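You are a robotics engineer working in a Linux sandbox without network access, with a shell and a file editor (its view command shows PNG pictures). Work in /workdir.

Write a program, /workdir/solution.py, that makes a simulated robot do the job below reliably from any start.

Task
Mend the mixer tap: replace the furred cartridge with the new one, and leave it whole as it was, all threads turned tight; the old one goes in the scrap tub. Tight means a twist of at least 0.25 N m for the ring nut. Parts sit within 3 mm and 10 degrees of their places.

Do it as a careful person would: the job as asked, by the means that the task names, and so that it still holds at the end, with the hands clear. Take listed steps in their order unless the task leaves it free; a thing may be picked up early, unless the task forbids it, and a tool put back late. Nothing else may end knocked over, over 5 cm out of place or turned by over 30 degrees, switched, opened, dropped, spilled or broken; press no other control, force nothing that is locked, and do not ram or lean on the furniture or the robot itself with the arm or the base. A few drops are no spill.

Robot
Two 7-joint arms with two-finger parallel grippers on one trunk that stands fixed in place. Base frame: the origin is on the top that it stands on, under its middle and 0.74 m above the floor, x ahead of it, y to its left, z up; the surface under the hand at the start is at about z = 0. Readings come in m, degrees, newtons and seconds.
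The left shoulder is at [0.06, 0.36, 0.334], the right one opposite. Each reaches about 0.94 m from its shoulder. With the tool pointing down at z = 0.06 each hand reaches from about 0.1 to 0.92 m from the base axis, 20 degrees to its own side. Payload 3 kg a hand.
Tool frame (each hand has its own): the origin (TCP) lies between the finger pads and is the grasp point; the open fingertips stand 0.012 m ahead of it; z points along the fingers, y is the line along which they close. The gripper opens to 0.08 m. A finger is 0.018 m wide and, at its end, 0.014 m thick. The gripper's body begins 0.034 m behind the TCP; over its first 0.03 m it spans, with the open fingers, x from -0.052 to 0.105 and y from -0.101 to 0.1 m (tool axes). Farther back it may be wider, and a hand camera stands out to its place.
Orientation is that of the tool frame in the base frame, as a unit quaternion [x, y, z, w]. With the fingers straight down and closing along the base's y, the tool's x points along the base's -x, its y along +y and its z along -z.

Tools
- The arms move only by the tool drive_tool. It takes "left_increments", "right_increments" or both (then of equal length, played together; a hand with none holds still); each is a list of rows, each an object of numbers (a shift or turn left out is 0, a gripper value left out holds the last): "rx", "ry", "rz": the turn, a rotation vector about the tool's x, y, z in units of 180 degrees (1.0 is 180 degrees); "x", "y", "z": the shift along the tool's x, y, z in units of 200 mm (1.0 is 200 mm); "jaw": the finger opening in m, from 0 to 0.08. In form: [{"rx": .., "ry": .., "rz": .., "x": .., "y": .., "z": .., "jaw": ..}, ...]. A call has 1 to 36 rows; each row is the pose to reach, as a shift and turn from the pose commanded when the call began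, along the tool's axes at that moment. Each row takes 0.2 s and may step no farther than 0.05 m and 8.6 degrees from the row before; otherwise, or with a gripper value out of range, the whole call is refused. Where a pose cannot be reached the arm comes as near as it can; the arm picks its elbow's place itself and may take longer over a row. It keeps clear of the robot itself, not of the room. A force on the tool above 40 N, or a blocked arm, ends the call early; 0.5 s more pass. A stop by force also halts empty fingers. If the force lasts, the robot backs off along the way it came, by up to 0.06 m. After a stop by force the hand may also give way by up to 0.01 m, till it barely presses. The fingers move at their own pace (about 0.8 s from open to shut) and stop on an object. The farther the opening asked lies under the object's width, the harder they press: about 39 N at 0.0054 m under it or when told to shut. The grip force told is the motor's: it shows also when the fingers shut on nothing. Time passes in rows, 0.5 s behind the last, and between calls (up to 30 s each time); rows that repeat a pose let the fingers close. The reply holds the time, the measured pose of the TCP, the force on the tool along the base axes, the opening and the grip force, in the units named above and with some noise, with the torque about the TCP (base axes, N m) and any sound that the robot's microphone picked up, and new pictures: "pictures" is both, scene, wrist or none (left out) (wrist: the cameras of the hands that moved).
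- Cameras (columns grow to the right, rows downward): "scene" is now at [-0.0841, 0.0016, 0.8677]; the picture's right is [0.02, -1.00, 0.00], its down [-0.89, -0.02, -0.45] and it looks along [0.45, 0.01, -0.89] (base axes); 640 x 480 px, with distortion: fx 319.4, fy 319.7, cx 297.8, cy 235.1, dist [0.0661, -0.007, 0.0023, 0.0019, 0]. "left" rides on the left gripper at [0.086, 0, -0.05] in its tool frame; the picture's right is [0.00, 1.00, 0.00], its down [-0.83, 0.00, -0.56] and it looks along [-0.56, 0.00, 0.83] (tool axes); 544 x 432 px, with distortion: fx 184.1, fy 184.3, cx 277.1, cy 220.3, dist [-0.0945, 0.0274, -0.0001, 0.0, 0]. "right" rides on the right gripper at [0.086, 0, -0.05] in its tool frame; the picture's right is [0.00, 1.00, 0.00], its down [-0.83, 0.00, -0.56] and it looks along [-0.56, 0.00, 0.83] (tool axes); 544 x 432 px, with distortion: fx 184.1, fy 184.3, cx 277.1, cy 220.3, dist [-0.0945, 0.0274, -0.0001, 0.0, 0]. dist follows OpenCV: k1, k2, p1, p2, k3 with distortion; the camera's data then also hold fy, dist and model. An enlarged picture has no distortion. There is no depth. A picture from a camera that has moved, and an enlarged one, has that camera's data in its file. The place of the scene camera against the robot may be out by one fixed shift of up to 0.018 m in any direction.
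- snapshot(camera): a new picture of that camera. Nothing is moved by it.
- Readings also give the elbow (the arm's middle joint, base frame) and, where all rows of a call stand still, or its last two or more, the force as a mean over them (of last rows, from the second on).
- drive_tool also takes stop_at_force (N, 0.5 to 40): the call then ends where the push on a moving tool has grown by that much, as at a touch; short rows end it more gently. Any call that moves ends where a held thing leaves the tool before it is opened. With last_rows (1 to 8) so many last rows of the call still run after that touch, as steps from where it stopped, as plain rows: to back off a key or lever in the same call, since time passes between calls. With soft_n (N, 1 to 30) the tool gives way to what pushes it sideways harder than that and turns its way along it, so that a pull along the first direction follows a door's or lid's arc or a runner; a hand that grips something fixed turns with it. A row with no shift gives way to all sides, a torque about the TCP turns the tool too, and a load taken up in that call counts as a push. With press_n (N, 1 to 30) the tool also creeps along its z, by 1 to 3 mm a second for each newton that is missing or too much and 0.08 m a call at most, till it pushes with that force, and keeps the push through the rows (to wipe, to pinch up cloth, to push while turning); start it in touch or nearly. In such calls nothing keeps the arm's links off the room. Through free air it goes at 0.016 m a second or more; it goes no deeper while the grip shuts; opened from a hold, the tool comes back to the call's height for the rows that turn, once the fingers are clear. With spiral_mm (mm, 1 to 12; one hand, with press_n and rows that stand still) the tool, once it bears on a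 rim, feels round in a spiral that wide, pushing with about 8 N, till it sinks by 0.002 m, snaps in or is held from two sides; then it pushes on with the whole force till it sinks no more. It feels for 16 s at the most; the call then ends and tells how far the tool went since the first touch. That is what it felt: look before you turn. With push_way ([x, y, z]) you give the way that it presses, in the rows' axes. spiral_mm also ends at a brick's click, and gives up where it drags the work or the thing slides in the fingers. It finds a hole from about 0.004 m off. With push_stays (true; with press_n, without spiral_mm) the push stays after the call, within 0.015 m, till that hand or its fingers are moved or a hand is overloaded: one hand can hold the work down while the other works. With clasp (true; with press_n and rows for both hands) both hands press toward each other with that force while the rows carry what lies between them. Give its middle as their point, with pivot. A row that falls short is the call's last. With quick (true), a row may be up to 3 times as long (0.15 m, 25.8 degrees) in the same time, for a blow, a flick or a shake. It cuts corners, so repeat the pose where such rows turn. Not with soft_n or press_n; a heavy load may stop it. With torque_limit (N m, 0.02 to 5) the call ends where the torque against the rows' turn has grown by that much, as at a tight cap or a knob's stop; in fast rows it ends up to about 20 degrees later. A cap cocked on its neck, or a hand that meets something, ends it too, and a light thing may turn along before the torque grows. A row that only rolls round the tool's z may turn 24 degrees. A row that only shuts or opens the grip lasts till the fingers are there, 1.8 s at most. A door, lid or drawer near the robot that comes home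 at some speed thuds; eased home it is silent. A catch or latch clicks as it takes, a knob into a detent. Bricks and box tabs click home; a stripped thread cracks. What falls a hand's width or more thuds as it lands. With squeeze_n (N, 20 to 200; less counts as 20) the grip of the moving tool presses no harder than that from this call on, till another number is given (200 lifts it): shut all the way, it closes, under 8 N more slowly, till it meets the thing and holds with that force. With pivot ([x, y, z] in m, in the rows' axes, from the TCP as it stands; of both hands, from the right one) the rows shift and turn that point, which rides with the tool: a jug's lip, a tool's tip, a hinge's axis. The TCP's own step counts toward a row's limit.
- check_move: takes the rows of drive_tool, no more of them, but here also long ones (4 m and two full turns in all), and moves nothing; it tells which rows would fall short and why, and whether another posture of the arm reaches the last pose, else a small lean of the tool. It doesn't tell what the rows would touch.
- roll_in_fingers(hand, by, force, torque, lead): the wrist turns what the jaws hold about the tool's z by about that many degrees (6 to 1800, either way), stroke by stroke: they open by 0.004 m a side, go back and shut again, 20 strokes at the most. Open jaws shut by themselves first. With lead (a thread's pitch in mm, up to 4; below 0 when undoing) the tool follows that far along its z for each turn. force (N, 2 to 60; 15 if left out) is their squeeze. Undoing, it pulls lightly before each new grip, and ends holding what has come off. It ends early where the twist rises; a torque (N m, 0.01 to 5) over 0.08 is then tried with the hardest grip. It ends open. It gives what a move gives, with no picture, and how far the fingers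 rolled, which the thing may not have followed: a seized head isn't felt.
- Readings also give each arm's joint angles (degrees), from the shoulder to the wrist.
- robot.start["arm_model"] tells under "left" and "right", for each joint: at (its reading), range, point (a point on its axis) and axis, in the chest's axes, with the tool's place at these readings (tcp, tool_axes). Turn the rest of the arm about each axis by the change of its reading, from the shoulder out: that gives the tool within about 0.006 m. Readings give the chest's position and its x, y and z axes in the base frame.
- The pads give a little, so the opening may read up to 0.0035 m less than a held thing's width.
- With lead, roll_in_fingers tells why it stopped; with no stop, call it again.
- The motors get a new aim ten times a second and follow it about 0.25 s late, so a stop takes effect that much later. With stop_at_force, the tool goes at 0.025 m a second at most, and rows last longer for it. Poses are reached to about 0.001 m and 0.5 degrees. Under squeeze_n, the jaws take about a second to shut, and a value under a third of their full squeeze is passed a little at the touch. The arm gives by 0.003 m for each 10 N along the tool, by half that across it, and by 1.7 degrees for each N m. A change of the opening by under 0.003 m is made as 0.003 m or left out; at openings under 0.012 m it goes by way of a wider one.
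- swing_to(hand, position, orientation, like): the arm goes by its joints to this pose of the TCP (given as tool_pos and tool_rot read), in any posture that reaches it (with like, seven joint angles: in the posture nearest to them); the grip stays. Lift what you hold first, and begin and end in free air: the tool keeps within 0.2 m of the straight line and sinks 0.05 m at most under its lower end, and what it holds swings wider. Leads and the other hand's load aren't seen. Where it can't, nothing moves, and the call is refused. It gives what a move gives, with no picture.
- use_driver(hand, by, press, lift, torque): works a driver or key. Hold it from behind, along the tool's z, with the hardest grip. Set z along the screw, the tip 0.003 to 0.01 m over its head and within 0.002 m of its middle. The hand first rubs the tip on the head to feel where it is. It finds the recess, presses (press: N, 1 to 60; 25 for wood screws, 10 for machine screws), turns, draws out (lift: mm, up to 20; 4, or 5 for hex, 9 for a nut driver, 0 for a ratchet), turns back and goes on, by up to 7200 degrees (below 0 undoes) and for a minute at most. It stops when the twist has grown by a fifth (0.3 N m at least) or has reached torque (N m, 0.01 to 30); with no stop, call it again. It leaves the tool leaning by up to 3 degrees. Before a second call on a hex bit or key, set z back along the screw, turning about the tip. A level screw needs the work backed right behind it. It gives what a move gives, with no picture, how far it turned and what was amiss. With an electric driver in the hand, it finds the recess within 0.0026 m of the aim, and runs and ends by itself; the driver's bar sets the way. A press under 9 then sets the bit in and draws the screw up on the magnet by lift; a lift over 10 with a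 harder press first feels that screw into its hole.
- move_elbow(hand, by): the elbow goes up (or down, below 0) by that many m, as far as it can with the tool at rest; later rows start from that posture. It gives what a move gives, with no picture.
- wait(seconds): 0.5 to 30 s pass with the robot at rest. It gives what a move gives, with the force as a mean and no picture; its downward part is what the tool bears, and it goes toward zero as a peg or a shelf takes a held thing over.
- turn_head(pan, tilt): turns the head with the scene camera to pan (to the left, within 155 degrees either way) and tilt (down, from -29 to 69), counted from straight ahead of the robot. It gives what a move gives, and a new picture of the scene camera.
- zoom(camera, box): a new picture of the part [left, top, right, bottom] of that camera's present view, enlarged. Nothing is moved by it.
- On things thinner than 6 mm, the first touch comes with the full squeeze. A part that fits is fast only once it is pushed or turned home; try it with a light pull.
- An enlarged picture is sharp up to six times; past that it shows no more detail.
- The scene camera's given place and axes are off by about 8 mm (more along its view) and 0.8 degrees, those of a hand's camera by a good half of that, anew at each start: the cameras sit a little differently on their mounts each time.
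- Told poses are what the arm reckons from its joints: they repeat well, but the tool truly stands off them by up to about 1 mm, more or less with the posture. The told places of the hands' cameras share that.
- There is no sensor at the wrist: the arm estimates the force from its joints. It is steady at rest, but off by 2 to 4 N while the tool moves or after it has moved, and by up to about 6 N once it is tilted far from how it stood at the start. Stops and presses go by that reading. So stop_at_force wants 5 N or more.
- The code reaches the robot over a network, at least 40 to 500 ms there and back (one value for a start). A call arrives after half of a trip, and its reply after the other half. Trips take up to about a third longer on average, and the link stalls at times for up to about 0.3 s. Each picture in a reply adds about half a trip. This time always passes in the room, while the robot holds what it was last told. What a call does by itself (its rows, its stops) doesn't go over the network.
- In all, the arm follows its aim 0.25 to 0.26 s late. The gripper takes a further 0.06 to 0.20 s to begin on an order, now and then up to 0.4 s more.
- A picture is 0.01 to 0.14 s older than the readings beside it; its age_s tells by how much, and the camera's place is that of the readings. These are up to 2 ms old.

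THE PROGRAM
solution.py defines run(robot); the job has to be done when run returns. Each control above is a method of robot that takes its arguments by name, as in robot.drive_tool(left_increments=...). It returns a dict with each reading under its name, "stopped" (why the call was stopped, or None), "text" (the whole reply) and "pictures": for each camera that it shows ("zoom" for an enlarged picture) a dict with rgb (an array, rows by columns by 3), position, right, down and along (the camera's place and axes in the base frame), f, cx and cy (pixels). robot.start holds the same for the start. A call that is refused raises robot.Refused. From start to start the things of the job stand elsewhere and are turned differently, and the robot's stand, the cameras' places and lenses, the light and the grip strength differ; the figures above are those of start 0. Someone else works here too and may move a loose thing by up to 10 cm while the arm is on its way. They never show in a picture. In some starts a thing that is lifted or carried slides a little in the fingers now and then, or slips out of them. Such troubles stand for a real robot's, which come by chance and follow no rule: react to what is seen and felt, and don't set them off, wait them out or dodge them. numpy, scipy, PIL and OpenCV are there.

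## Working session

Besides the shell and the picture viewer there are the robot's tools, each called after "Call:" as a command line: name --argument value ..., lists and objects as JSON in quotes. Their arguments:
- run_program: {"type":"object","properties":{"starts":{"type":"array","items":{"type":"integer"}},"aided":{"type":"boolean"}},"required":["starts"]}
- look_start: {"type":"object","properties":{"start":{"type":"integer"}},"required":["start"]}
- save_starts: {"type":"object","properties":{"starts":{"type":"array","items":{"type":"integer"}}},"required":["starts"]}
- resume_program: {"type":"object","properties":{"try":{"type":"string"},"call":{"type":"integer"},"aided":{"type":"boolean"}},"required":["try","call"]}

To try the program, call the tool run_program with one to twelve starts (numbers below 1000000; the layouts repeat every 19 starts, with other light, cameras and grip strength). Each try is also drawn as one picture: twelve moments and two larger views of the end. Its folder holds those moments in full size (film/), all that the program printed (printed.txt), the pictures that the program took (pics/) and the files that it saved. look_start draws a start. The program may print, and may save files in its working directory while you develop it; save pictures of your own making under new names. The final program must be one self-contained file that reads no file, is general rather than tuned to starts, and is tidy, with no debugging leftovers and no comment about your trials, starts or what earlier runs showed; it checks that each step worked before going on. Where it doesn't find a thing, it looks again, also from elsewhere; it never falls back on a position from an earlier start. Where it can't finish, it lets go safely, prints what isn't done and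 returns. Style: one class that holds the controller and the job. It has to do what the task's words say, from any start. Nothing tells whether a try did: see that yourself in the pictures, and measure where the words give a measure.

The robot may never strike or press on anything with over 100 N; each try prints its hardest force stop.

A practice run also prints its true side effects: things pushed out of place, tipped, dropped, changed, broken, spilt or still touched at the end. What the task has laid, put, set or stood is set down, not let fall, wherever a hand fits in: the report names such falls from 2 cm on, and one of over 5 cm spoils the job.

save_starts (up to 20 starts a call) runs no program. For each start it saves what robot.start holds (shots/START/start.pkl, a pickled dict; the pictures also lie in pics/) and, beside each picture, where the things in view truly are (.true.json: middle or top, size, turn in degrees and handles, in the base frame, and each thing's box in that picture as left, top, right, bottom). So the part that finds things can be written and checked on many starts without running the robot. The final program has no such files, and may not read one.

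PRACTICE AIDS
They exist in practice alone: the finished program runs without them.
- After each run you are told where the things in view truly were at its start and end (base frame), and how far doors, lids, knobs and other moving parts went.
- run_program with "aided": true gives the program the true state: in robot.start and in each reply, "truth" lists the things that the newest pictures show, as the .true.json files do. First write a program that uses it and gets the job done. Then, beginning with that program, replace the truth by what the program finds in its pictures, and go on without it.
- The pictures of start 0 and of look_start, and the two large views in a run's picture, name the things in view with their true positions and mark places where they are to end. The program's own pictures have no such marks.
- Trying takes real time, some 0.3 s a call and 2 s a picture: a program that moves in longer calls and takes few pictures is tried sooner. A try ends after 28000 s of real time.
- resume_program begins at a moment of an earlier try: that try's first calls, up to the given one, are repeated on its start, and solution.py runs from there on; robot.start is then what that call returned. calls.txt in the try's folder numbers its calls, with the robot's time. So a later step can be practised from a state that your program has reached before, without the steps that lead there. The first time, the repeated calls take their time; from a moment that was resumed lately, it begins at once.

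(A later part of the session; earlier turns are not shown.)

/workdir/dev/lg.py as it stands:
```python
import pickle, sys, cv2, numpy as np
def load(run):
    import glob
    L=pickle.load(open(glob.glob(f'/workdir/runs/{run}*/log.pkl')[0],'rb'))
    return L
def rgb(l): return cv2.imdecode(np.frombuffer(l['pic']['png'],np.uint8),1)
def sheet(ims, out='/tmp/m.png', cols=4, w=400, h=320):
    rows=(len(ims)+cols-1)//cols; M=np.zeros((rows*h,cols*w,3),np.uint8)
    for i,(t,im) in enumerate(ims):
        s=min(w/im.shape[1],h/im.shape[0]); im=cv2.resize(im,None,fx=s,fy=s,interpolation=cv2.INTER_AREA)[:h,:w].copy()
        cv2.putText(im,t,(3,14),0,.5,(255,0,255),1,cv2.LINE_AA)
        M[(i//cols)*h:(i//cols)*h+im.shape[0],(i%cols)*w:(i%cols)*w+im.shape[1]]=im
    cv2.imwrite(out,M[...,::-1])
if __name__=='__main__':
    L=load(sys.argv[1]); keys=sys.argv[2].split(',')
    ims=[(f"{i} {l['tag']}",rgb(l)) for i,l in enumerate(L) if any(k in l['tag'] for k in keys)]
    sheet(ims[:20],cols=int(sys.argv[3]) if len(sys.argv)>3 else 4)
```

```bash
cd /workdir && sed -n 800,1130p src/tap.py
```

```text
        if name in self.where:
            place = self.where[name]
            pictures = self.inspect(name, self.under(name, place), expected=place)
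            if pictures:
                return pictures
            self.lose(name)
        last = self.lost[name]
        if last[2] > 0.1 and np.linalg.norm(within(self.where['tap'], last)[:2]) < 0.05 and self.find_on_tap(name):
            return []
        for regions in self.hiding_places(name):
            for place, picture in self.sift(name, regions):
                pictures = self.inspect(name, self.under(name, place), [picture])
                if pictures:
                    return pictures
        raise RuntimeError(f'the {name} is nowhere to be seen')

    def hiding_places(self, name):
        """Goes from one outlook to the next, and last to the tub; yields the regions in view where the part may be."""
        last = self.lost[name][:2]
        outlooks = sorted(OUTLOOKS, key=lambda outlook: np.linalg.norm(outlook - last))
        for outlook, height in [(last, 0.33)] + [(outlook, 0.4) for outlook in outlooks]:
            if self.look_down(outlook, height, (20, 30, 0)):
                yield [(point, 0.06 if name == 'handle' else 0.03) for point in self.suspects(self.watch(), name)]
        floor = self.where['tub'][:3, 3] + [0, 0, 0.004]
        if self.look_down(floor, 0.22):
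            yield [(floor, 0.048)]

    def sift(self, name, regions):
        """Enlarges each region (point, reach); returns the places and pictures that may show the part, best first."""
        found = []
        for point, reach in regions:
            picture = self.close(point + [0, 0, 0.01], reach + PARTS[name]['height'] / 2 + 0.02)
            found.append((*identify([picture], name, point, reach), picture))
            if found[-1][0] > 0.65:
                break
        return [(place, picture) for score, place, picture in sorted(found, key=lambda fit: -fit[0]) if score > FAIR]

    def under(self, name, place):
        centre = centre_of(name, place)
        return np.r_[centre[:2], self.support(centre)]

    def find_on_tap(self, name):
        """Looks at the tap from two sides and notes the part's place if it rests there, seated or not."""
        seat, pictures = self.seat(name), []
        height = max(PARTS[name]['seat'] + PARTS[name]['height'], 0.174) + 0.05
        for yaw in sorted((0, 90), key=lambda yaw: abs(yaw - self.at[3])):
            self.travel(np.r_[seat[:2, 3], height, yaw_of(seat) + yaw, 0], 0.08)
            pictures.append(self.close_up(name, seat, 0.025))
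        fit = refine(pictures, name, seat, FREE[[0, 1, 2, 5]])
        places = [seat @ frame(yaw=yaw) for yaw in range(0, PARTS[name]['period'] or 1, 10)]
        shifts = grid(span(0.009, 0.003), span(0.009, 0.003), np.arange(0, 0.05, 0.003))
        score, place = best_of([search(pictures, name, places, shifts, FREE, 8)], fit)
        if score > GOOD:
            self.where[name] = place
            self.on_tap.append(name)
            del self.lost[name]
        return score > GOOD

    def look(self, name, earlier=()):
        """Measures a part anew from where the hand is; tells whether it lies about where it was."""
        place = self.where[name]
        pictures = [self.close_up(name, place), *earlier]
        freedoms = FREE[[0, 1, 2, 5]] if earlier else LEVEL
        shifts = grid(span(0.009, 0.003), span(0.009, 0.003), [0])
        score, seen = best_of([search(pictures, name, [place], shifts, freedoms, 3)], refine(pictures, name, place, freedoms))
        if score > FAIR:
            self.where[name] = seen
        else:
            self.lose(name)
        return score > FAIR

    def see_grasp(self):
        """The held part's place in the tool frame, as the camera shows it."""
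        name, tool = self.held, self.tool()
        place = tool @ self.grasp_seen
        pictures = [self.close_up(name, place)]
        x, y, z = tool[:3, :3].T
        freedoms = [(*x, 0, 0, 0), (*y, 0, 0, 0), (*z, 0, 0, 0), (0, 0, 0, *y)]
        spins = [0]
        if PARTS[name]['period'] == 360:
            freedoms, spins = freedoms + [(0, 0, 0, *place[:3, 2])], span(20, 10)
        places = [turned(name, place, pitch * y) @ frame(yaw=spin) for pitch in span(24, 8) for spin in spins]
        shifts = grid(span(0.012, 0.003), span(0.012, 0.003)) @ [x, z]
        freedoms = np.array(freedoms)
        score, place = best_of([search(pictures, name, places, shifts, freedoms)], refine(pictures, name, place, freedoms))
        if score < FAIR:
            raise RuntimeError(f'the {name} does not show in the fingers as it should')
        return np.linalg.inv(tool) @ place

    def check_grasp(self):
        """Follows the held part if it has slid in the fingers; tells whether it has."""
        seen = self.see_grasp()
        camera = dict(camera=self.mount, focal=0.1, middle=0, dist=None)
        shift = project(camera, apply(seen, outline(self.held))) - project(camera, apply(self.grasp_seen, outline(self.held)))
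        slid = np.linalg.norm(shift, axis=1).mean() > 0.0005
        if slid:
            self.grasp, self.grasp_seen = seen @ np.linalg.inv(self.grasp_seen) @ self.grasp, seen
        return slid

    # ---- taking and setting down

    def seat(self, name):
        return self.where['tap'] @ frame((0, 0, PARTS[name]['seat']))

    def opening(self, name):
        return min(0.08, PARTS[name]['width'] + 0.024)

    def hover(self, name, place, pose):
        """The pose over a grasp at which the fingers are clear of the part."""
        top = apply(place, outline(name))[:, 2].max()
        return raised(pose, max(top - pose[2], 0) + 0.04)

    def grasp_pose(self, name, place, turn, lean):
        """The pose for taking a part across its axis, with the fingertips just clear of what it rests on."""
        tilt = tilt_of(place)
        yaw = np.degrees(np.arctan2(place[1, 2], place[0, 2])) if 8 < tilt < 172 else yaw_of(place)
        hand = tool_frame([*apply(place, (0, 0, PARTS[name]['grip' if tilt < 40 else 'waist'])), yaw + turn, lean])
        lowest = apply(place, outline(name))[:, 2].min()
        return raised(pose_of(hand), max(0, lowest + 0.001 - apply(hand, FINGERTIPS)[:, 2].min()))

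    def grasps(self, name):
        """The ways to take a part, as (turn, lean, opening), the best first."""
        place, options = self.where[name], []
        tilt = tilt_of(place)
        if 8 < tilt < 172:
            turns = [0, 180]
        elif name == 'handle':
            turns = [0, 20, -20, 40, -40, 140, -140, 160, -160, 180] if tilt < 90 else [90, -90]
        else:
            turns = range(-180, 180, 90 if name == 'adapter' else 15)
        skip = self.on_tap + ['tap'] if name in self.on_tap else [name]
        for turn, lean in grid(turns, (0, 15, 30, 45) if tilt <= 8 else (-30, -15, 0, 15, 30, 45)):
            pose = self.grasp_pose(name, place, turn, lean)
            if not at_ease(pose):
                continue
            landing_lean, _, lacking = landing(name, np.linalg.inv(tool_frame(pose)) @ place)
            cost = abs(turn) / 3 + 2 * abs(lean) + abs(landing_lean) / 2 + 300 * lacking * (name != 'old cartridge')
            for opening, extra in ((self.opening(name), 0), (PARTS[name]['width'] + 0.008, 40)):
                gap = self.gap(pose, opening, skip)
                if gap > 0:
                    options.append((cost + extra + 2000 * max(0, 0.025 - gap) + 1e5 * max(0, 0.006 - gap), turn, lean, opening))
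        return [option[1:] for option in sorted(options)]

    def plan_grasp(self, name, serves):
        """The best grasp in reach and the way to it; one that serves for what comes next, if there is any."""
        place, options = self.where[name], self.grasps(name)
        for choosy in (True, False):
            for turn, lean, opening in options:
                pose = self.grasp_pose(name, place, turn, lean)
                if not choosy or serves(name, np.linalg.inv(tool_frame(pose)) @ place) is not None:
                    way = self.route(self.hover(name, place, pose), [pose])
                    if way:
                        return turn, lean, opening, way
        raise RuntimeError(f'the fingers cannot get at the {name}')

    def pick(self, name, serves=lambda name, grasp: True):
        """Takes a part and lifts it clear, off the tap as well."""
        pictures = [] if name in self.on_tap else self.find(name)
        turn, lean, opening, way = self.plan_grasp(name, serves)
        self.follow(way, opening)
        if not self.look(name, pictures):
            raise RuntimeError(f'the {name} is no longer where it was')
        place = self.where[name]
        if name in self.on_tap and np.linalg.norm(within(self.seat(name), place[:3, 3])) < 0.002:
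            place = self.seat(name)
        pose = self.grasp_pose(name, place, turn, lean)
        self.drive(np.r_[pose[:2], self.at[2], pose[3:]])
        self.settle()
        if self.drive(pose, step=0.005, stop_at_force=10) and not self.descend(raised(pose, 0.003), -0.002, 10, 0.002):
            raise RuntimeError(f'the fingers met something over the {name}')
        self.settle()
        if abs(self.jaws(0, 1) - PARTS[name]['width']) > 0.003:
            raise RuntimeError(f'the fingers did not close on the {name}')
        if name == 'nut' and name in self.on_tap:
            self.unscrew()
            place = self.tool() @ np.linalg.inv(tool_frame(pose)) @ place
        self.grasp = np.linalg.inv(self.tool()) @ place
        self.grasp[1, 3] -= apply(self.grasp, (0, 0, PARTS[name]['waist']))[1]
        self.held, self.grasp_seen, self.taken_at = name, self.grasp, pose[:2]
        del self.where[name]
        if name in self.on_tap:
            self.on_tap.remove(name)
        self.grasp_seen = self.see_grasp()
        self.drive(raised(self.at, 0.012), step=0.003)
        self.rise()

    def rise(self):
        """Lifts the hand straight up till it and its load are over all that is near."""
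        points = self.hand_points(self.at, self.now['right_gripper_width'], laden=True)
        beside, over = self.spacing(points)
        lift = max(np.where(beside < 0.005, 0.015 - over, 0).max(), 0.03 - points[:, 2].min())
        if lift > 0.001:
            self.drive(raised(self.at, min(lift, 0.12)), step=0.01)

    def release(self):
        """Opens the fingers as far as there is room and lifts them clear."""
        name, self.held = self.held, None
        place = self.tool() @ self.grasp
        roomy = self.gap(self.at, self.opening(name), self.on_tap + ['tap'] * (name in self.on_tap)) > 0.003
        self.jaws(self.opening(name) if roomy else PARTS[name]['width'] + 0.008, 1)
        self.where[name] = place
        self.drive(self.hover(name, place, self.at), step=0.012, rest=1)

    def free_spots(self):
        """Poses for setting the held part down on bare table, near the tap and well clear of all else, best first."""
        name, tap = self.held, self.where['tap']
        lean, height, lacking = landing(name, self.grasp)
        standing = not lacking and abs(lean) < 35
        clear = ndimage.distance_transform_edt(self.bare) * CELL + 0.008
        reach = np.linalg.norm(CELLS[..., :2] - SHOULDER, axis=-1)
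        usable = (self.table_top() > 0.07) & (clear > 0.03) & (abs(reach - 0.51) < 0.21) & (self.support(CELLS) == 0)
        usable &= (np.linalg.norm(CELLS[..., :2], axis=-1) > 0.2) & (np.linalg.norm(CELLS[..., :2] - LEFT_SHOULDER, axis=-1) > 0.29)
        points = CELLS[::3, ::3][usable[::3, ::3]]
        trips = tap[:3, 3] + np.linspace(0.2, 1, 9)[:, None, None] * (points - tap[:3, 3])
        crossing = self.spacing(trips, ['tap', *self.on_tap])[0].min((0, 1)) < 0.045
        options, wanted = [], 0.05 if standing else 0.14
        for turn in (0, 30, -30, 60, -60, 90, 120, 150, 180):
            yaw = turn + (yaw_of(tap) - yaw_of(tool_frame([0, 0, 0, 0, lean]) @ self.grasp) if standing else 0)
            edge = points[:, None] + apply(tool_frame([0, 0, 0, yaw, lean]) @ self.grasp, outline(name))
            cells = np.moveaxis((edge - CELLS[0, 0])[..., :2] / CELL, -1, 0)
            room = np.minimum(self.spacing(edge)[0].min(0), ndimage.map_coordinates(clear, cells, order=1)).min(1)
            costs = np.linalg.norm(points - tap[:3, 3], axis=1) + 10 * (wanted - room).clip(0) + 0.1 * crossing + abs(turn) / 1500
            options += [(cost, *point[:2], yaw) for cost, point in zip(costs[room > 0.015], points[room > 0.015])]
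        offered = [self.taken_at] * 2
        for _, x, y, yaw in sorted(options):
            if (np.linalg.norm(np.array(offered) - (x, y), axis=1) < 0.04).sum() < 2:
                pose = pose_of(tool_frame([x, y, height, yaw, lean]))
                upright = np.r_[x, y, PARTS[name]['grip'], pose[3], 0]
                margins = [(self.opening(name), [], 0.007), (0.08, ['tub'] + COVERS, 0.025), (0.08, ['tub', 'tap', *PARTS], 0.06)]
                if all(at_ease(hand) and self.gap(hand, jaw, skip) > least for hand in (pose, upright) for jaw, skip, least in margins):
                    offered.append((x, y))
                    yield pose

    def tub_poses(self, name, grasp):
        """Poses for laying a part in the tub, with their best first."""
        lean, height, _ = landing(name, grasp)
        tub = self.where['tub']
        for x, y in sorted(grid(span(0.02, 0.02), span(0.02, 0.02)), key=np.linalg.norm):
            for turn in (0, 30, -30, 60, -60, 90, 120, 150):
                hand = tool_frame([0, 0, height + 0.004, bearing(tub[:3, 3]) + turn, lean])
                hand[:2, 3] = (apply(tub, (x, y, 0)) - centre_of(name, hand @ grasp))[:2]
                pose = pose_of(hand)
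                inside = abs(within(tub, apply(hand @ grasp, outline(name)))[:, :2]).max() < 0.048
                if inside and at_ease(pose) and self.gap(pose, self.opening(name), [name]) > 0.008:
                    yield pose

    def tub_pose(self, name, grasp):
        return next(self.tub_poses(name, grasp), None)

    def set_down(self, poses):
        """Carries the held part to the best of the poses in reach, lowers it till it bears and lets go; tells whether it could."""
        name = self.held
        for _ in range(4):
            self.look_round()
            pose, way = next(((pose, way) for pose, _ in zip(poses(), range(40))
                              if (way := self.route(raised(pose, 0.045), [pose, raised(pose, 0.11)]))), (None, None))
            if way is None:
                break
            self.follow(way)
            tub = self.where['tub'][:3, 3]
            slid = self.check_grasp()
            if name == 'old cartridge':
                self.watch()
            if slid or np.linalg.norm(self.where['tub'][:3, 3] - tub) > 0.012:
                continue
            self.drive(raised(pose, 0.006), step=0.005, stop_at_force=12)
            if self.descend(pose, 0.004, 7, 0.001):
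                self.release()
                return True
            self.rise()
        return False

    def look_round(self):
        """Watches, and takes up the new cartridge's place again if it was moved, as it is tall enough to be hit."""
        picture = self.watch()
        if 'new cartridge' in self.lost:
            points = self.suspects(picture, 'new cartridge')[:2]
            for place, _ in self.sift('new cartridge', [(point, 0.03) for point in points])[:1]:
                self.where['new cartridge'] = place
                del self.lost['new cartridge']

    def park(self):
        """Sets the held part on the table and looks where it has come to rest."""
        name = self.held
        if not self.set_down(self.free_spots):
            raise RuntimeError(f'there is no place to set the {name} down')
        if tilt_of(self.where[name]) > 3:
            point = self.under(name, self.where[name])
            if not self.inspect(name, point, [self.close_up(name, self.where[name], 0.03)]):
                self.lose(name)
        else:
            self.where[name][2, 3] = 0
            self.look(name)

    # ---- the ring nut

    def nut_pose(self, height, turn):
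        """The pose for turning the nut, with the hand's yaw counted from its bearing."""
        axis = self.where['tap'][:3, 3]
        return np.r_[axis[:2], height, bearing(axis) + turn, 0]

    def regrip(self, pose):
        self.jaws(0.062)
        self.drive(pose)
        self.raise_elbow()
        if abs(self.jaws(0, 1) - PARTS['nut']['width']) > 0.003:
            raise RuntimeError('the fingers did not close on the nut')

    def unscrew(self):
        """Turns the nut back, stroke by stroke, till a light pull lifts it."""
        height = self.at[2]
        for _ in range(16):
            self.regrip(self.nut_pose(height, -20))
            height = min(height + 0.0015 * 135 / 360, PARTS['nut']['seat'] + 0.021)
            self.drive(self.nut_pose(height, 115))
            if not self.drive(self.nut_pose(height + 0.006, 115), step=0.002, stop_at_force=8):
                return
            self.drive(self.nut_pose(height, 115))
        raise RuntimeError('the nut does not come off')

    def screw(self):
        """Turns the nut on till it has borne well over the twist that counts as tight in two strokes running."""
        lowest = PARTS['nut']['seat'] + PARTS['nut']['grip'] - 0.0005
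        height, was_tight = lowest + 0.0045, False
        for _ in range(22):
            self.regrip(self.nut_pose(height, 115))
            height = max(height - 0.0015 * 135 / 360, lowest)
            tight = self.drive(self.nut_pose(height - 0.001, -20), turn=6, torque_limit=0.3) and self.tighten() > 0.33
            if tight and was_tight:
                return
            was_tight = tight
```

```bash
cd /workdir && sed -n 1130,1400p src/tap.py; cat src/dev.py src/drop.py src/data.py; cat dev/q.py
```

```text
            was_tight = tight
        raise RuntimeError('the nut does not turn tight')

    def tighten(self):
        """Turns on in small steps; returns the twist that the nut bore, which goes as the fingers open."""
        twists = []
        while len(twists) < 16 and max(twists, default=0) < 0.65:
            self.drive(self.at - [0, 0, 0, 2, 0], rest=2)
            twists.append(self.now['right_moment'][2])
        self.jaws(0.062, 2)
        return np.mean(sorted(twists)[-2:]) - self.now['right_moment'][2]

    # ---- fitting

    def seat_pose(self, name, grasp):
        """The pose that puts a part, so held, on its seat; None if the grasp does not serve for that."""
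        x, _, z = grasp[:3, 3]
        if tilt_of(grasp) < 175 or abs(x) > 0.005 or not -0.004 < z - PARTS[name]['grip'] < 0.005:
            return None
        for yaw in sorted(range(-180, 180, PARTS[name]['period'] or 30), key=abs) if PARTS[name]['period'] < 360 else [0]:
            pose = pose_of(self.seat(name) @ frame(yaw=yaw) @ np.linalg.inv(grasp))
            if at_ease(pose) and self.gap(pose, self.opening(name), ['tap', name, *self.on_tap]) > 0.02:
                return pose
        return None

    def press(self, height):
        """Pushes straight down, firmly enough to send a push fit home at that height of the tool, and eases off."""
        if not self.drive(raised(self.at, height - self.at[2] - 0.021), step=0.001, stop_at_force=30):
            self.drive(raised(self.at, self.tool()[2, 3] - self.at[2]), step=0.005)

    def push_home(self, name):
        """Presses on a part's top with the fingertips, which stand astride its hole."""
        place, top = self.where[name], PARTS[name]['height'] + 0.012
        pose = np.r_[place[:2, 3], place[2, 3] + top, self.at[3], 0]
        self.drive(raised(pose, 0.03), rest=1, jaw={'dome': 0.034, 'ring': 0.014}.get(name, 0.002))
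        self.settle()
        self.drive(raised(pose, 0.002), step=0.005, stop_at_force=12)
        self.press(PARTS[name]['seat'] + top)
        self.drive(raised(pose, 0.03), step=0.01)

    def insert(self):
        """Brings the held part over the tap, lowers it onto its seat and presses it home; tells whether it could."""
        name = self.held
        top = max([0.135] + [PARTS[below]['seat'] + PARTS[below]['height'] for below in self.on_tap])
        over = top - PARTS[name]['seat']
        self.look_round()
        for _ in range(3):
            pose = self.seat_pose(name, self.grasp)
            way = pose is not None and self.route(raised(pose, over + 0.012), [pose])
            if not way:
                return False
            self.follow(way)
            if not self.check_grasp():
                break
        else:
            return False
        self.drive(raised(pose, over + 0.004), step=0.005)
        self.settle()
        self.snapped = False
        if not self.descend(pose, PARTS[name]['proud'], 10, 0.002):
            self.drive(self.at, rest=8, press_n=12, spiral_mm=3)
            self.drive(raised(self.at, 0.006), rest=1)
            self.resync()
            if not self.descend(np.r_[self.at[:2], pose[2:]], PARTS[name]['proud'], 10, 0.002):
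                raise RuntimeError(f'the {name} does not go onto its seat')
        if name != 'nut' and (name != 'ring' or self.tool()[2, 3] > pose[2] + 0.001):
            self.press(pose[2])
        self.on_tap.append(name)
        return True

    def seated(self, name):
        """Whether the part just put on the tap sits as it should. One that is proud or has not snapped gets a push."""
        for pushed in (False, True):
            self.lose(name)
            if not self.find_on_tap(name):
                return False
            error, period = np.linalg.inv(self.seat(name)) @ self.where[name], PARTS[name]['period']
            turn = wrap(yaw_of(error), period) if period else 0
            if np.hypot(*error[:2, 3]) > 0.0025 or max(abs(turn), tilt_of(error)) > 9:
                return False
            home = abs(error[2, 3]) < 0.0013
            if pushed or name == 'nut' or home and (self.snapped or name not in ('dome', 'handle')):
                return home
            self.push_home(name)

    # ---- the steps; each tells whether it is done

    def survey(self):
        """Finds the leaflet, the tub and the tap with the scene camera, the arms out of its view."""
        self.park_left()
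        self.drive(np.r_[self.at[:2], max(self.at[2], 0.4), self.at[3:]], [0.5, -0.45, 0.42, 0, 0], jaw=0.08)
        regions = {'leaflet': ((0.6, 0, 0), 0.75), 'tub': ((0.33, 0, 0), 0.7), 'tap': ((0.35, 0, 0), 0.55)}
        for pan in (None, 15, -15, 0):
            reply = self.ask('snapshot', camera='scene') if pan is None else self.ask('turn_head', pan=pan, tilt=60)
            picture = as_picture(reply['pictures']['scene'])
            picture['table'] = table_colour(picture)
            for name, (centre, least) in regions.items():
                score, place = spot(picture, name, centre, (0.25, 0.42))
                if score > least:
                    self.where[name] = place
            if all(name in self.where for name in regions):
                self.where.update({name: self.seat(name) for name in self.on_tap})
                self.place_wall()
                return True
        raise RuntimeError('not in view: ' + ', '.join(name for name in regions if name not in self.where))

    def calibrate(self):
        """Measures the handle from several sides, which gives both the tap's place and the hand camera's mount."""
        marks = np.array([(-0.04, 0, 0.031), (-0.02, 0, 0.031), (0.02, 0, 0.031), (0, 0.02, 0.031), (0, -0.02, 0.031)])
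        views = []

        def unpack(values):
            return MOUNT @ nudge(values[:3], values[3:6]), frame([*values[6:8], PARTS['handle']['seat']], values[8])

        def misfit(values):
            mount, handle = unpack(values)
            errors = [(project(dict(picture, camera=picture['tool'] @ mount), apply(handle, marks)) - pixels).ravel()
                      / scale_at(picture, handle) for picture, pixels in views]
            return np.concatenate(errors + [values[:3] / 30, values[3:6] / 50]) * 1000

        self.look_down(OUTLOOKS[1], 0.4, (20,))
        self.wide()
        for ahead, height, yaw in ((0, 0.28, 0), (0, 0.22, 0), (0.06, 0.23, 0), (0, 0.22, 90), (0.06, 0.23, 90), (0, 0.22, 180), (0, 0.27, 180)):
            handle = self.seat('handle')
            goal = pose_of(tool_frame([*apply(handle @ frame(yaw=yaw), (ahead, 0, 0))[:2], height, yaw_of(handle) + yaw, 0]))
            way = self.gap(goal, 0.08, self.on_tap) > 0.02 and self.route(goal)
            if not way:
                continue
            self.follow(way)
            reach = 0.021 if views else 0.045
            picture = self.close(apply(handle, (-0.01, 0, 0.031)), reach + 0.025)
            places = [handle @ frame(yaw=turn) for turn in span(0 if views else 15, 5)]
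            score, seen = search([picture], 'handle', places, grid(span(reach, 0.003), span(reach, 0.003), span(0.012, 0.012)), FREE[[0, 1, 2, 5]])
            if score < GOOD:
                continue
            views.append((picture, project(picture, apply(seen, marks))))
            fit = least_squares(misfit, np.r_[np.zeros(6), seen[:2, 3], yaw_of(seen)], loss='soft_l1', f_scale=0.3, x_scale='jac')
            self.mount, handle = unpack(fit.x)
            shift = frame(np.r_[handle[:2, 3] - self.where['tap'][:2, 3], 0])
            self.where.update(leaflet=shift @ self.where['leaflet'], tub=shift @ self.where['tub'])
            self.where['tap'] = frame([*handle[:2, 3], 0], yaw_of(handle))
            self.where.update({name: self.seat(name) for name in self.on_tap})
        return len(views) >= 5 and fit.fun.std() < 0.7

    def take_stock(self):
        """Maps the bare table and finds the new cartridge."""
        self.lost['new cartridge'] = self.where['tap'][:3, 3]
        for outlook in OUTLOOKS[3::-1]:
            if self.look_down(outlook, 0.4, (20, 30, 0)):
                self.look_round()
        if 'new cartridge' in self.lost:
            self.find('new cartridge')
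        return True

    def take_off(self, name):
        if name in self.lost:
            self.find(name)
        if not self.held and not self.stands(name):
            self.pick(name)
        if self.held:
            self.park()
        return self.stands(name)

    def stands(self, name):
        return name in self.where and tilt_of(self.where[name]) < 4 and abs(self.where[name][2, 3]) < 0.002

    def scrap(self, name):
        if name in self.lost:
            self.find(name)
        if not self.held and not self.in_tub(name):
            self.pick(name, self.tub_pose)
        if self.held and self.set_down(lambda: self.tub_poses(name, self.grasp)):
            self.watch()
            if name in self.where:
                self.look(name)
        elif self.held:
            self.park()
        return self.in_tub(name)

    def in_tub(self, name):
        return name in self.where and (within(self.where['tub'], apply(self.where[name], outline(name)))[:, :2] ** 2).max() < 0.062 ** 2

    def put_on(self, name):
        if not self.held:
            if name in self.lost:
                self.find(name)
            self.pick(name, self.seat_pose)
            if self.insert():
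                if name == 'nut':
                    self.held, self.where[name] = None, self.seat(name) @ frame((0, 0, 0.0045))
                    self.screw()
                    self.rise()
                else:
                    self.release()
                return self.seated(name)
        self.park()
        return False

    def withdraw(self):
        self.drive(raised(self.at, 0.06), jaw=0.08)
        return True

    # ---- the whole

    def recover(self):
        """Gets the hand into free air after a step has failed."""
        self.resync()
        if not self.held:
            self.jaws(min(0.08, self.now['right_gripper_width'] + 0.014), 1)
        self.rise()

    def persist(self, step, *arguments):
        """Repeats a step till it is done, from whatever state the last attempt has left."""
        failures, trouble = 0, RuntimeError('it did not come right')
        for _ in range(12):
            try:
                if failures:
                    self.recover()
                if step(*arguments):
                    return
            except RuntimeError as error:
                print(f'Trying again: {error}.')
                failures, trouble = failures + 1, error
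                if failures == 6:
                    break
        raise trouble

    def let_go(self):
        """Sets down what the hand holds, on a free spot or else right where it is, and lifts the hand clear."""
        try:
            self.recover()
            if self.held:
                self.set_down(self.free_spots)
        except RuntimeError:
            self.resync()
        try:
            if self.held:
                self.descend(np.r_[self.at[:2], 0.012, self.at[3:]], 0.002, 7, 0.003)
                self.release()
            self.withdraw()
        except RuntimeError as error:
            print(f'The hand may not be clear: {error}.')

    def mend(self):
        steps = [('survey the table', self.survey), ('measure the tap', self.calibrate), ('find the new cartridge', self.take_stock)]
        steps += [(f'take off the {name}', self.take_off, name) for name in reversed(COVERS)]
        steps += [('scrap the old cartridge', self.scrap, 'old cartridge')]
        steps += [(f'fit the {name}', self.put_on, name) for name in ['new cartridge'] + COVERS]
        steps += [('draw the hand clear', self.withdraw)]
        for index, (label, *step) in enumerate(steps):
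            try:
                self.persist(*step)
            except RuntimeError as error:
                self.let_go()
                print(f'Could not {label}: {error}. Not done: {", ".join(later[0] for later in steps[index:])}.')
                return
        print('The tap is whole again with the new cartridge in it, and the old one is in the tub.')


def run(robot):
    TapMender(robot).mend()

import pickle, time, traceback, builtins
LOG=open('log.txt','w')
def print(*a,**k): builtins.print(*a,file=LOG,flush=True)
np.set_printoptions(precision=4, suppress=True, linewidth=200)
NAMES = {'new cartridge':'new cartridge','furred cartridge':'old cartridge','ring nut':'nut','dome cover':'dome','hot stop ring':'ring','stem adapter':'adapter','mixer handle':'handle','scrap tub':'tub','leaflet':'leaflet'}
OFF = {'handle':(-.0365,0,.018),'new cartridge':(-.0013,0,.0395),'old cartridge':(-.0013,0,.0395)}
LAST=[None]; CAP=2000
def _wrapfit(f):
    def g(*a,**k):
        r=f(*a,**k); LAST[0]=r[0]; return r
    return g
best_of=_wrapfit(best_of); refine=_wrapfit(refine)
class Dev(TapMender):
    def __init__(self, robot):
        self.truth={}; self.log=[]; self.t=0; self.calls=0; self.seen=[]; self.tag=[]; self.ms=[]
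        super().__init__(robot); self.note(robot.start)
    def say(self,*a): print('%6.1f #%d'%(self.t,self.calls),*a,flush=True)
    def note(self, r):
        self.t=r.get('time_s',self.t)
        if r.get('truth'):
            self.seen=[NAMES[t['name']] for t in r['truth']]
            for t in r['truth']: self.truth[NAMES[t['name']]]=t
        elif r.get('pictures'): self.seen=[]
    def ask(self, control, **kw):
        self.calls+=1
        if self.t>CAP: raise Exception('time cap')
        r=super().ask(control, **kw); self.note(r); self.ms.append(self.now['right_moment'][2])
        j=self.now['right_joint angles']; fl=abs(j[0])>100 or abs(j[2])>100
        if fl!=self.flipped: self.flipped=fl; self.say('  POSTURE',fl,control,j,self.tag)
        for k in ('leaflet','tub'):
            t=self.truth.get(k)
            if t and r.get('truth') and 'centre' in t:
                c=(tuple(t['centre']),t['yaw'])
                if self.fixed.setdefault(k,c)!=c: self.say('  SHIFTED',k,self.fixed[k],c); self.fixed[k]=c
        extra=[x for x in r["text"].split("\n") if not x.startswith(("right joints allow","left joints allow",'left_','right_','chest','head pan','time_s','every row','hardest press','stops so far'))]
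        if extra and control not in ('zoom','snapshot','move_elbow','wait'):
            s=' | '.join(e.replace("; the commanded pose now lies on the row's line, as far along as the tool got",'').replace('the force on the tool changed by as much as was asked','force').replace('(right hand)','')[:200] for e in extra)
            if 'unscrew' not in self.tag: self.say('     ',control,s,'z',self.now['right_tool_pos'][2],'F',self.now['right_wrist_force'],'w',self.now['right_gripper_width'])
        return r
    def keep(self,p):
        d={k:p[k] for k in ('camera','focal','middle','dist','table','tool','tap')}
        d.update(png=cv2.imencode('.png',p['rgb'])[1].tobytes(),tag='/'.join(self.tag),t=self.t,call=self.calls,truth={k:self.truth[k] for k in self.seen},where={k:v.copy() for k,v in self.where.items()},held=self.held,grasp=self.grasp,lost=dict(self.lost),on_tap=list(self.on_tap),bare=np.packbits(self.bare))
        self.log.append(d); return p
    def wide(self): return self.keep(super().wide())
    def close(self,*a): return self.keep(super().close(*a))
    def err(self,name,P):
        s='q %.2f at %s yaw %.1f tilt %.1f'%(LAST[0] or 0,P[:3,3],yaw_of(P),tilt_of(P))
        if name in self.seen:
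            t=self.truth[name]; c=apply(P,OFF.get(name,(0,0,PARTS[name]['height']/2)))
            s+=' | err %s yaw %.0f tilt %.0f'%(((c-t['centre'])*1000).round(1),wrap(yaw_of(P)-t['yaw']-90),t['tilt'])
        return s
    def look(self,name,*a):
        ok=super().look(name,*a); self.say('  look',name,self.err(name,self.where[name]) if ok else 'NOT SEEN q %.2f'%LAST[0]); return ok
    def inspect(self,name,point,*a,**k):
        r=super().inspect(name,point,*a,**k); self.say('  inspect',name,point,self.err(name,self.where[name]) if r else 'NOT SEEN q %.2f %s'%(LAST[0] or 0,self.truth.get(name))); return r
    def sift(self,name,regions):
        r=super().sift(name,regions); self.say('  sift',name,[p[:2].round(3).tolist() for p,_ in regions],'->',[(round(quality([q],name,p),2),p[:3,3].round(3).tolist(),round(tilt_of(p))) for p,q in r]); return r
    def lose(self,name):
        if 'seated' not in self.tag: self.say('  LOSE',name,self.tag)
        super().lose(name)
    def find_on_tap(self,name):
        r=super().find_on_tap(name); self.say('  on tap?',name,self.err(name,self.where[name]) if r else 'NOT SEEN q %.2f %s'%(LAST[0],self.truth.get(name))); return r
    def see_grasp(self):
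        G=super().see_grasp(); s='q %.2f seen-grasp %s pitch %.1f'%(LAST[0],((G-self.grasp)[:3,3]*1000).round(1),180-tilt_of(G))
        if self.held in self.seen: s+=' '+self.err(self.held,self.tool()@self.grasp).split('|')[1]
        self.say('  hold',self.held,s); return G
    def check_grasp(self):
        g=self.grasp; r=super().check_grasp()
        if r: self.say('  SLID',((self.grasp-g)[:3,3]*1000).round(1),np.degrees(Rotation.from_matrix(self.grasp[:3,:3]@g[:3,:3].T).as_rotvec()).round(1))
        return r
    def plan_grasp(self,name,s):
        r=super().plan_grasp(name,s); self.say('  grasp',name,np.array(r[:3]),r[3][-1]); return r
    def descend(self,pose,*a):
        r=super().descend(pose,*a); self.say('  descend',r,'over %.1f'%((self.tool()[2,3]-pose[2])*1000),'side',((self.tool()[:2,3]-pose[:2])*1000).round(1),pose); self.goal=pose; return r
    def press(self,h):
        z=self.tool()[2,3]; super().press(h); self.say('  pressed by %.1f of %.1f'%((z-self.tool()[2,3])*1000,(z-h)*1000),self.now['right_wrist_force'])
    def push_home(self,n): self.say('  PUSH HOME',n,self.snapped); super().push_home(n)
    def tighten(self):
        y=self.at[3]; g=self.now['right_grasp_force']; self.ms=[]; r=super().tighten(); self.say('  tighten by %.0f twist %.2f'%(y-self.at[3],r),self.ms,'grip',g); return r
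    def seated(self,name):
        r=super().seated(name); self.say('  SEATED' if r else '  NOT SEATED',name,((self.where[name]-self.seat(name))[:3,3]*1000).round(1) if name in self.where else ''); return r
    def calibrate(self):
        r=super().calibrate(); d=np.linalg.inv(MOUNT)@self.mount
        self.say('  tap',self.where['tap'][:3,3],'yaw %.2f'%yaw_of(self.where['tap']),'mount',(d[:3,3]*1000).round(1),np.degrees(Rotation.from_matrix(d[:3,:3]).as_rotvec()).round(2),'leaflet',self.where['leaflet'][:2,3],round(yaw_of(self.where['leaflet'])),'tub',self.where['tub'][:2,3],r); return r
    def persist(self,step,*a):
        self.say('STEP',step.__name__,*a); self.states.append(dict(call=self.calls,step=(step.__name__,*a),state=pickle.dumps({k:getattr(self,k) for k in STATE})))
        super().persist(step,*a)
    states=[]; flipped=False; fixed={}
STATE=('mount','table','bare','where','lost','on_tap','held','grasp','grasp_seen','at','aim','taken_at')
def _tagged(n):
    f=getattr(Dev,n)
    def g(self,*a,**k):
        self.tag.append(n)
        try: return f(self,*a,**k)
        finally: self.tag.pop()
    g.__name__=n; setattr(Dev,n,g)
for _n in ('look','inspect','sift','see_grasp','watch','find_on_tap','unscrew','screw','pick','park','insert','seated','calibrate','set_down'): _tagged(_n)
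def finish(a,t):
    pickle.dump(a.log,open('log.pkl','wb')); pickle.dump(a.states,open('states.pkl','wb')); print('real %.0f s cpu %.0f s'%(time.time()-t,time.process_time())); builtins.print(open('log.txt').read().split('\n')[-3][:200])
def run(robot):
    a=Dev(robot); t=time.time()
    try: a.mend()
    except Exception: print(traceback.format_exc())
    finally: finish(a,t)
CAP=3200
class Dropper(Dev):
    plan=None
    def follow(self,way,jaw=None):
        if self.plan is None:
            self.rng=np.random.default_rng(int(abs(self.robot.start['right_tool_pos'][0])*1e4)+SEED)
            allp=[(n,'set_down') for n in ['old cartridge']+COVERS]+[(n,'insert') for n in ['new cartridge']+COVERS]
            self.plan=[allp[i] for i in self.rng.choice(len(allp),4,replace=False)]; print('PLAN',self.plan)
        key=next(((self.held,t) for t in self.tag if (self.held,t) in self.plan),None)
        if key:
            self.plan.remove(key)
            k=int(len(way)*self.rng.uniform(.1,.8))
            self.drive(*way[:k+1])
            p=self.at.copy(); lean=self.rng.choice([0,12,-12,20]); q=raised(p,.012)+[0,0,0,0,lean]
            if lean and self.gap(q,.08)>.01 and self.reaches([q]): self.drive(q)
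            nxt=between(self.at,way[k+1:],.03,8)[:3] or [self.at]
            held=self.held; self.held=None; self.drive(*nxt,jaw=.08); self.jaws(0,1); self.held=held
            self.say('  DROPPED',key,self.at)
            self.feel_hold({'text':''})
        super().follow(way,jaw)
SEED=0
def run(robot):
    a=Dropper(robot); t=time.time()
    try: a.mend()
    except Exception: print(traceback.format_exc())
    finally: finish(a,t)
CAP=3000
def run(robot):
    a=Dev(robot); t=time.time(); rng=np.random.default_rng(int(abs(robot.start['right_tool_pos'][0])*1e4)+1)
    def shots(name):
        a.tag=['data',name]
        for outlook in [a.lost[name][:2]]+OUTLOOKS:
            a.truth.pop(name,None)
            if a.look_down(outlook,.33,(20,30,0)):
                a.wide()
                if name not in a.truth: a.ask('snapshot',camera='scene')
                if name in a.truth: break
        else:
            a.say('no truth',name); a.lost.pop(name); return
        tr=a.truth[name]; c=np.array(tr['centre']); a.say('FALLEN',name,tr)
        p=np.r_[c[:2]+rng.uniform(-.012,.012,2),a.support(c)]
        a.close(p+[0,0,.01],(.06 if name=='handle' else .03)+PARTS[name]['height']/2+.02)
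        p=np.r_[c[:2]+rng.uniform(-.004,.004,2),a.support(c)]
        half=0.1 if name == 'handle' else PARTS[name]['height'] / 2 + 0.04
        if a.look_down(p,p[2]+PARTS[name]['height']+.13):
            a.close(p+[0,0,.01],half); here=a.at
            n=0
            for sh in ((-.1,0),(0,.1),(0,-.1),(.08,0)):
                g=here+np.r_[apply(frame(yaw=here[3]),(*sh,0)),0,0]
                w=at_ease(g) and a.gap(g,.08)>.025 and a.route(g)
                if w and n<2: a.follow(w); a.close(p+[0,0,.01],half); n+=1
        if c[2]<.1 and c[2]>-.01:
            a.where[name]=frame((c[0],c[1],0)) if name!='handle' else frame((c[0],c[1],0),tr['yaw']+90)@frame((.036,0,0))
        a.lost.pop(name,None); a.tag=[]
    try:
        for st in (a.survey,a.calibrate,a.take_stock): a.persist(st)
        for name in COVERS[::-1]+['old cartridge','new cartridge']:
            try:
                a.pick(name); a.look_round()
                spots=[p for p,_ in zip(a.free_spots(),range(14))]
                way=None
                while not way: way=a.route(raised(spots[rng.integers(len(spots))],.045+rng.uniform(0,.05)))
                k=int(len(way)*rng.uniform(.15,.9)); a.drive(*way[:k+1])
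                lean=rng.choice([0,15,-15,25]); q=raised(a.at,.015)+[0,0,0,0,lean]
                if lean and a.gap(q,.08)>.01 and a.reaches([q]): a.drive(q)
                nxt=between(a.at,way[k+1:],.03,8)[:3] or [a.at]
                a.held=None; a.drive(*nxt,jaw=.08); a.lost[name]=a.tool()[:3,3]; a.ask('wait',seconds=3)
            except RuntimeError as e:
                a.say('ERR',e); a.recover()
                if name not in a.lost: continue
            a.rise(); shots(name)
    except Exception: print(traceback.format_exc())
    finally: finish(a,t)
import sys,pickle,glob
sys.path.insert(0,'/workdir/dev')
exec(open('/workdir/src/tap.py').read())
from lg import sheet
np.set_printoptions(precision=4, suppress=True, linewidth=200)
OFF = {'handle':(-.0365,0,.018),'new cartridge':(-.0013,0,.0395),'old cartridge':(-.0013,0,.0395)}
def load(run): return pickle.load(open(glob.glob(f'/workdir/runs/{run}/log.pkl' if 'start' in run else f'/workdir/runs/{run}*/log.pkl')[0],'rb'))
def pic(l): return dict({k:l[k] for k in ('camera','focal','middle','dist','table','tool')},tap=l['where']['tap'],rgb=cv2.imdecode(np.frombuffer(l['png'],np.uint8),1))
def true(l,name):
    t=l['truth'][name]
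    return frame(t['centre'], t['yaw']+90)@frame(-np.array(OFF.get(name,(0,0,PARTS[name]['height']/2))))
def draw(p,name,place,col=(0,255,0),im=None):
    im=p['rgb'].copy() if im is None else im
    for u in contours(p,name,place)[1]: cv2.circle(im,tuple(int(x) for x in (u*16).round()),16,col,-1,cv2.LINE_AA,4)
    return im
if __name__=='__main__':
    L=load(sys.argv[1]); a,b=int(sys.argv[2]),int(sys.argv[3]); ims=[]
    for l in L:
        if a<=l['call']<=b:
            p=pic(l); im=p['rgb'].copy()
            if len(sys.argv)>4:
                for n,P in l['where'].items():
                    if n in PARTS and n in sys.argv[4]: draw(p,n,P,im=im)
                if l['held'] and l['grasp'] is not None: draw(p,l['held'],l['tool']@l['grasp'],(255,255,0),im)
            ims.append(('#%d %s'%(l['call'],l['tag']),im))
    n=len(ims); print(n,'pictures'); 
    if n<=4: sheet(ims,cols=2,w=640,h=510)
    elif n<=9: sheet(ims,cols=3,w=500,h=400)
    else: sheet(ims[:20])
```

```bash
cd /workdir && cp src/tap.py solution.py && python -c "import ast;ast.parse(open('solution.py').read())"
```

```text
(no output)
```

Call:
run_program --starts '[101,102,103,104,105,106,107,108]' --aided false

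```text
start 101: the program ran to its end; ended at 817 s after 568 calls; force stops 1, the hardest at 40 N; side effects: none; picture: runs/038_start101/film.png
truly, at the start (base frame, m): new cartridge middle [0.112, 0.016, 0.04], turned 35.0 degrees; dome cover middle [0.355, 0.1, 0.135], turned -90.0 degrees; mixer handle middle [0.318, 0.1, 0.174], turned -90.0 degrees; scrap tub top [0.409, -0.103, 0.004], turned -74.0 degrees; leaflet middle [0.638, 0.114, 0.133], turned -91.0 degrees
truly, at the end (base frame, m): dome cover middle [0.355, 0.1, 0.135], turned -89.0 degrees; mixer handle middle [0.318, 0.1, 0.174], turned -91.0 degrees; furred cartridge middle [0.413, -0.104, 0.044], turned -55.0 degrees; scrap tub top [0.409, -0.103, 0.004], turned -74.0 degrees; leaflet middle [0.638, 0.114, 0.133], turned -91.0 degrees; scrap tub middle [0.409, -0.103, 0.02], turned -74.0 degrees
The tap is whole again with the new cartridge in it, and the old one is in the tub.

start 102: the program ran to its end; ended at 947 s after 530 calls; force stops 0; side effects: none; picture: runs/038_start102/film.png
truly, at the start (base frame, m): new cartridge middle [0.221, 0.084, 0.04], turned 17.0 degrees; dome cover middle [0.355, 0.2, 0.135], turned -90.0 degrees; mixer handle middle [0.318, 0.2, 0.174], turned -90.0 degrees; scrap tub top [0.267, -0.169, 0.004], turned -107.0 degrees; leaflet middle [0.613, 0.213, 0.133], turned -103.0 degrees
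truly, at the end (base frame, m): new cartridge middle [0.353, 0.2, 0.134], turned -90.0 degrees; dome cover middle [0.355, 0.2, 0.135], turned -89.0 degrees; mixer handle middle [0.318, 0.2, 0.174], turned -90.0 degrees; furred cartridge middle [0.275, -0.154, 0.044], turned -48.0 degrees; scrap tub top [0.267, -0.169, 0.004], turned -107.0 degrees; leaflet middle [0.613, 0.213, 0.133], turned -103.0 degrees
The tap is whole again with the new cartridge in it, and the old one is in the tub.

start 103: the program ran to its end; ended at 905 s after 560 calls; force stops 0; side effects: none; picture: runs/038_start103/film.png
truly, at the start (base frame, m): new cartridge middle [0.358, -0.125, 0.04], turned -113.0 degrees; dome cover middle [0.355, 0.1, 0.135], turned -90.0 degrees; mixer handle middle [0.318, 0.1, 0.174], turned -90.0 degrees; scrap tub top [0.213, -0.113, 0.004], turned -74.0 degrees; leaflet middle [0.64, 0.04, 0.133], turned -84.0 degrees
truly, at the end (base frame, m): new cartridge middle [0.353, 0.1, 0.135], turned -90.0 degrees; dome cover middle [0.355, 0.1, 0.135], turned -87.0 degrees; mixer handle middle [0.318, 0.099, 0.174], turned -89.0 degrees; furred cartridge middle [0.217, -0.105, 0.044], turned -32.0 degrees; scrap tub top [0.213, -0.113, 0.004], turned -74.0 degrees; leaflet middle [0.64, 0.04, 0.133], turned -84.0 degrees; scrap tub middle [0.213, -0.113, 0.02], turned -74.0 degrees
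The tap is whole again with the new cartridge in it, and the old one is in the tub.

start 104: the program ran to its end; ended at 813 s after 569 calls; force stops 0; side effects: none; picture: runs/038_start104/film.png
truly, at the start (base frame, m): new cartridge middle [0.266, 0.037, 0.04], turned 164.0 degrees; dome cover middle [0.355, 0.1, 0.135], turned -90.0 degrees; mixer handle middle [0.318, 0.1, 0.174], turned -90.0 degrees; scrap tub top [0.369, -0.256, 0.004], turned -64.0 degrees; leaflet middle [0.556, 0.093, 0.133], turned -78.0 degrees; scrap tub middle [0.369, -0.256, 0.02], turned -64.0 degrees
truly, at the end (base frame, m): dome cover middle [0.355, 0.1, 0.135], turned -89.0 degrees; mixer handle middle [0.318, 0.1, 0.174], turned -90.0 degrees; furred cartridge middle [0.372, -0.251, 0.044], turned -71.0 degrees; scrap tub top [0.369, -0.256, 0.004], turned -64.0 degrees; leaflet middle [0.556, 0.093, 0.133], turned -78.0 degrees
The tap is whole again with the new cartridge in it, and the old one is in the tub.

start 105: the program ran to its end; ended at 913 s after 561 calls; force stops 0; side effects: none; picture: runs/038_start105/film.png
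truly, at the start (base frame, m): new cartridge middle [0.262, -0.143, 0.04], turned -176.0 degrees; dome cover middle [0.355, 0.1, 0.135], turned -90.0 degrees; mixer handle middle [0.318, 0.1, 0.174], turned -90.0 degrees; scrap tub top [0.168, 0.101, 0.004], turned 51.0 degrees; leaflet middle [0.562, 0.225, 0.133], turned -80.0 degrees
truly, at the end (base frame, m): dome cover middle [0.355, 0.1, 0.135], turned -89.0 degrees; mixer handle middle [0.318, 0.1, 0.174], turned -90.0 degrees; furred cartridge middle [0.159, 0.108, 0.044], turned 47.0 degrees; scrap tub top [0.168, 0.101, 0.004], turned 51.0 degrees; leaflet middle [0.562, 0.225, 0.133], turned -80.0 degrees; scrap tub middle [0.168, 0.101, 0.02], turned 51.0 degrees
Trying again: the dome is no longer where it was.
The tap is whole again with the new cartridge in it, and the old one is in the tub.

start 106: the program ran to its end; ended at 879 s after 544 calls; force stops 0; side effects: none; picture: runs/038_start106/film.png
truly, at the start (base frame, m): new cartridge middle [0.229, -0.035, 0.04], turned -63.0 degrees; dome cover middle [0.355, 0.1, 0.135], turned -90.0 degrees; mixer handle middle [0.318, 0.1, 0.174], turned -90.0 degrees; scrap tub top [0.346, -0.23, 0.004], turned -105.0 degrees; leaflet middle [0.617, 0.112, 0.133], turned -87.0 degrees; scrap tub middle [0.346, -0.23, 0.02], turned -105.0 degrees
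truly, at the end (base frame, m): dome cover middle [0.355, 0.1, 0.135], turned -90.0 degrees; mixer handle middle [0.318, 0.1, 0.174], turned -90.0 degrees; furred cartridge middle [0.347, -0.233, 0.044], turned -66.0 degrees; scrap tub top [0.346, -0.23, 0.004], turned -105.0 degrees; leaflet middle [0.617, 0.112, 0.133], turned -87.0 degrees; scrap tub middle [0.346, -0.23, 0.02], turned -105.0 degrees
The tap is whole again with the new cartridge in it, and the old one is in the tub.

start 107: the program ran to its end; ended at 973 s after 555 calls; force stops 0; side effects: none; picture: runs/038_start107/film.png
truly, at the start (base frame, m): new cartridge middle [0.391, 0.034, 0.04], turned -160.0 degrees; dome cover middle [0.305, 0.15, 0.135], turned -90.0 degrees; mixer handle middle [0.268, 0.15, 0.174], turned -90.0 degrees; scrap tub top [0.273, -0.126, 0.004], turned 32.0 degrees; leaflet middle [0.58, 0.042, 0.133], turned -97.0 degrees; scrap tub middle [0.273, -0.126, 0.02], turned 32.0 degrees
truly, at the end (base frame, m): new cartridge middle [0.303, 0.15, 0.134], turned -88.0 degrees; dome cover middle [0.305, 0.15, 0.135], turned -89.0 degrees; mixer handle middle [0.268, 0.15, 0.174], turned -90.0 degrees; furred cartridge middle [0.275, -0.122, 0.044], turned -42.0 degrees; scrap tub top [0.273, -0.126, 0.004], turned 32.0 degrees; leaflet middle [0.58, 0.042, 0.133], turned -97.0 degrees; scrap tub middle [0.273, -0.126, 0.02], turned 32.0 degrees
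The tap is whole again with the new cartridge in it, and the old one is in the tub.

start 108: the program ran to its end; ended at 958 s after 630 calls; force stops 0; side effects: none; picture: runs/038_start108/film.png
truly, at the start (base frame, m): new cartridge middle [0.401, -0.079, 0.04], turned 92.0 degrees; dome cover middle [0.355, 0.1, 0.135], turned -90.0 degrees; mixer handle middle [0.318, 0.1, 0.174], turned -90.0 degrees; scrap tub top [0.203, -0.086, 0.004], turned 128.0 degrees; leaflet middle [0.585, 0.085, 0.133], turned -79.0 degrees
truly, at the end (base frame, m): new cartridge middle [0.354, 0.101, 0.134], turned -90.0 degrees; dome cover middle [0.355, 0.1, 0.135], turned -89.0 degrees; mixer handle middle [0.318, 0.1, 0.174], turned -89.0 degrees; furred cartridge middle [0.209, -0.081, 0.044], turned -28.0 degrees; scrap tub top [0.203, -0.086, 0.004], turned 128.0 degrees; leaflet middle [0.585, 0.085, 0.133], turned -79.0 degrees; scrap tub middle [0.203, -0.086, 0.02], turned 128.0 degrees
Trying again: the fingers did not close on the nut.
The tap is whole again with the new cartridge in it, and the old one is in the tub.
```

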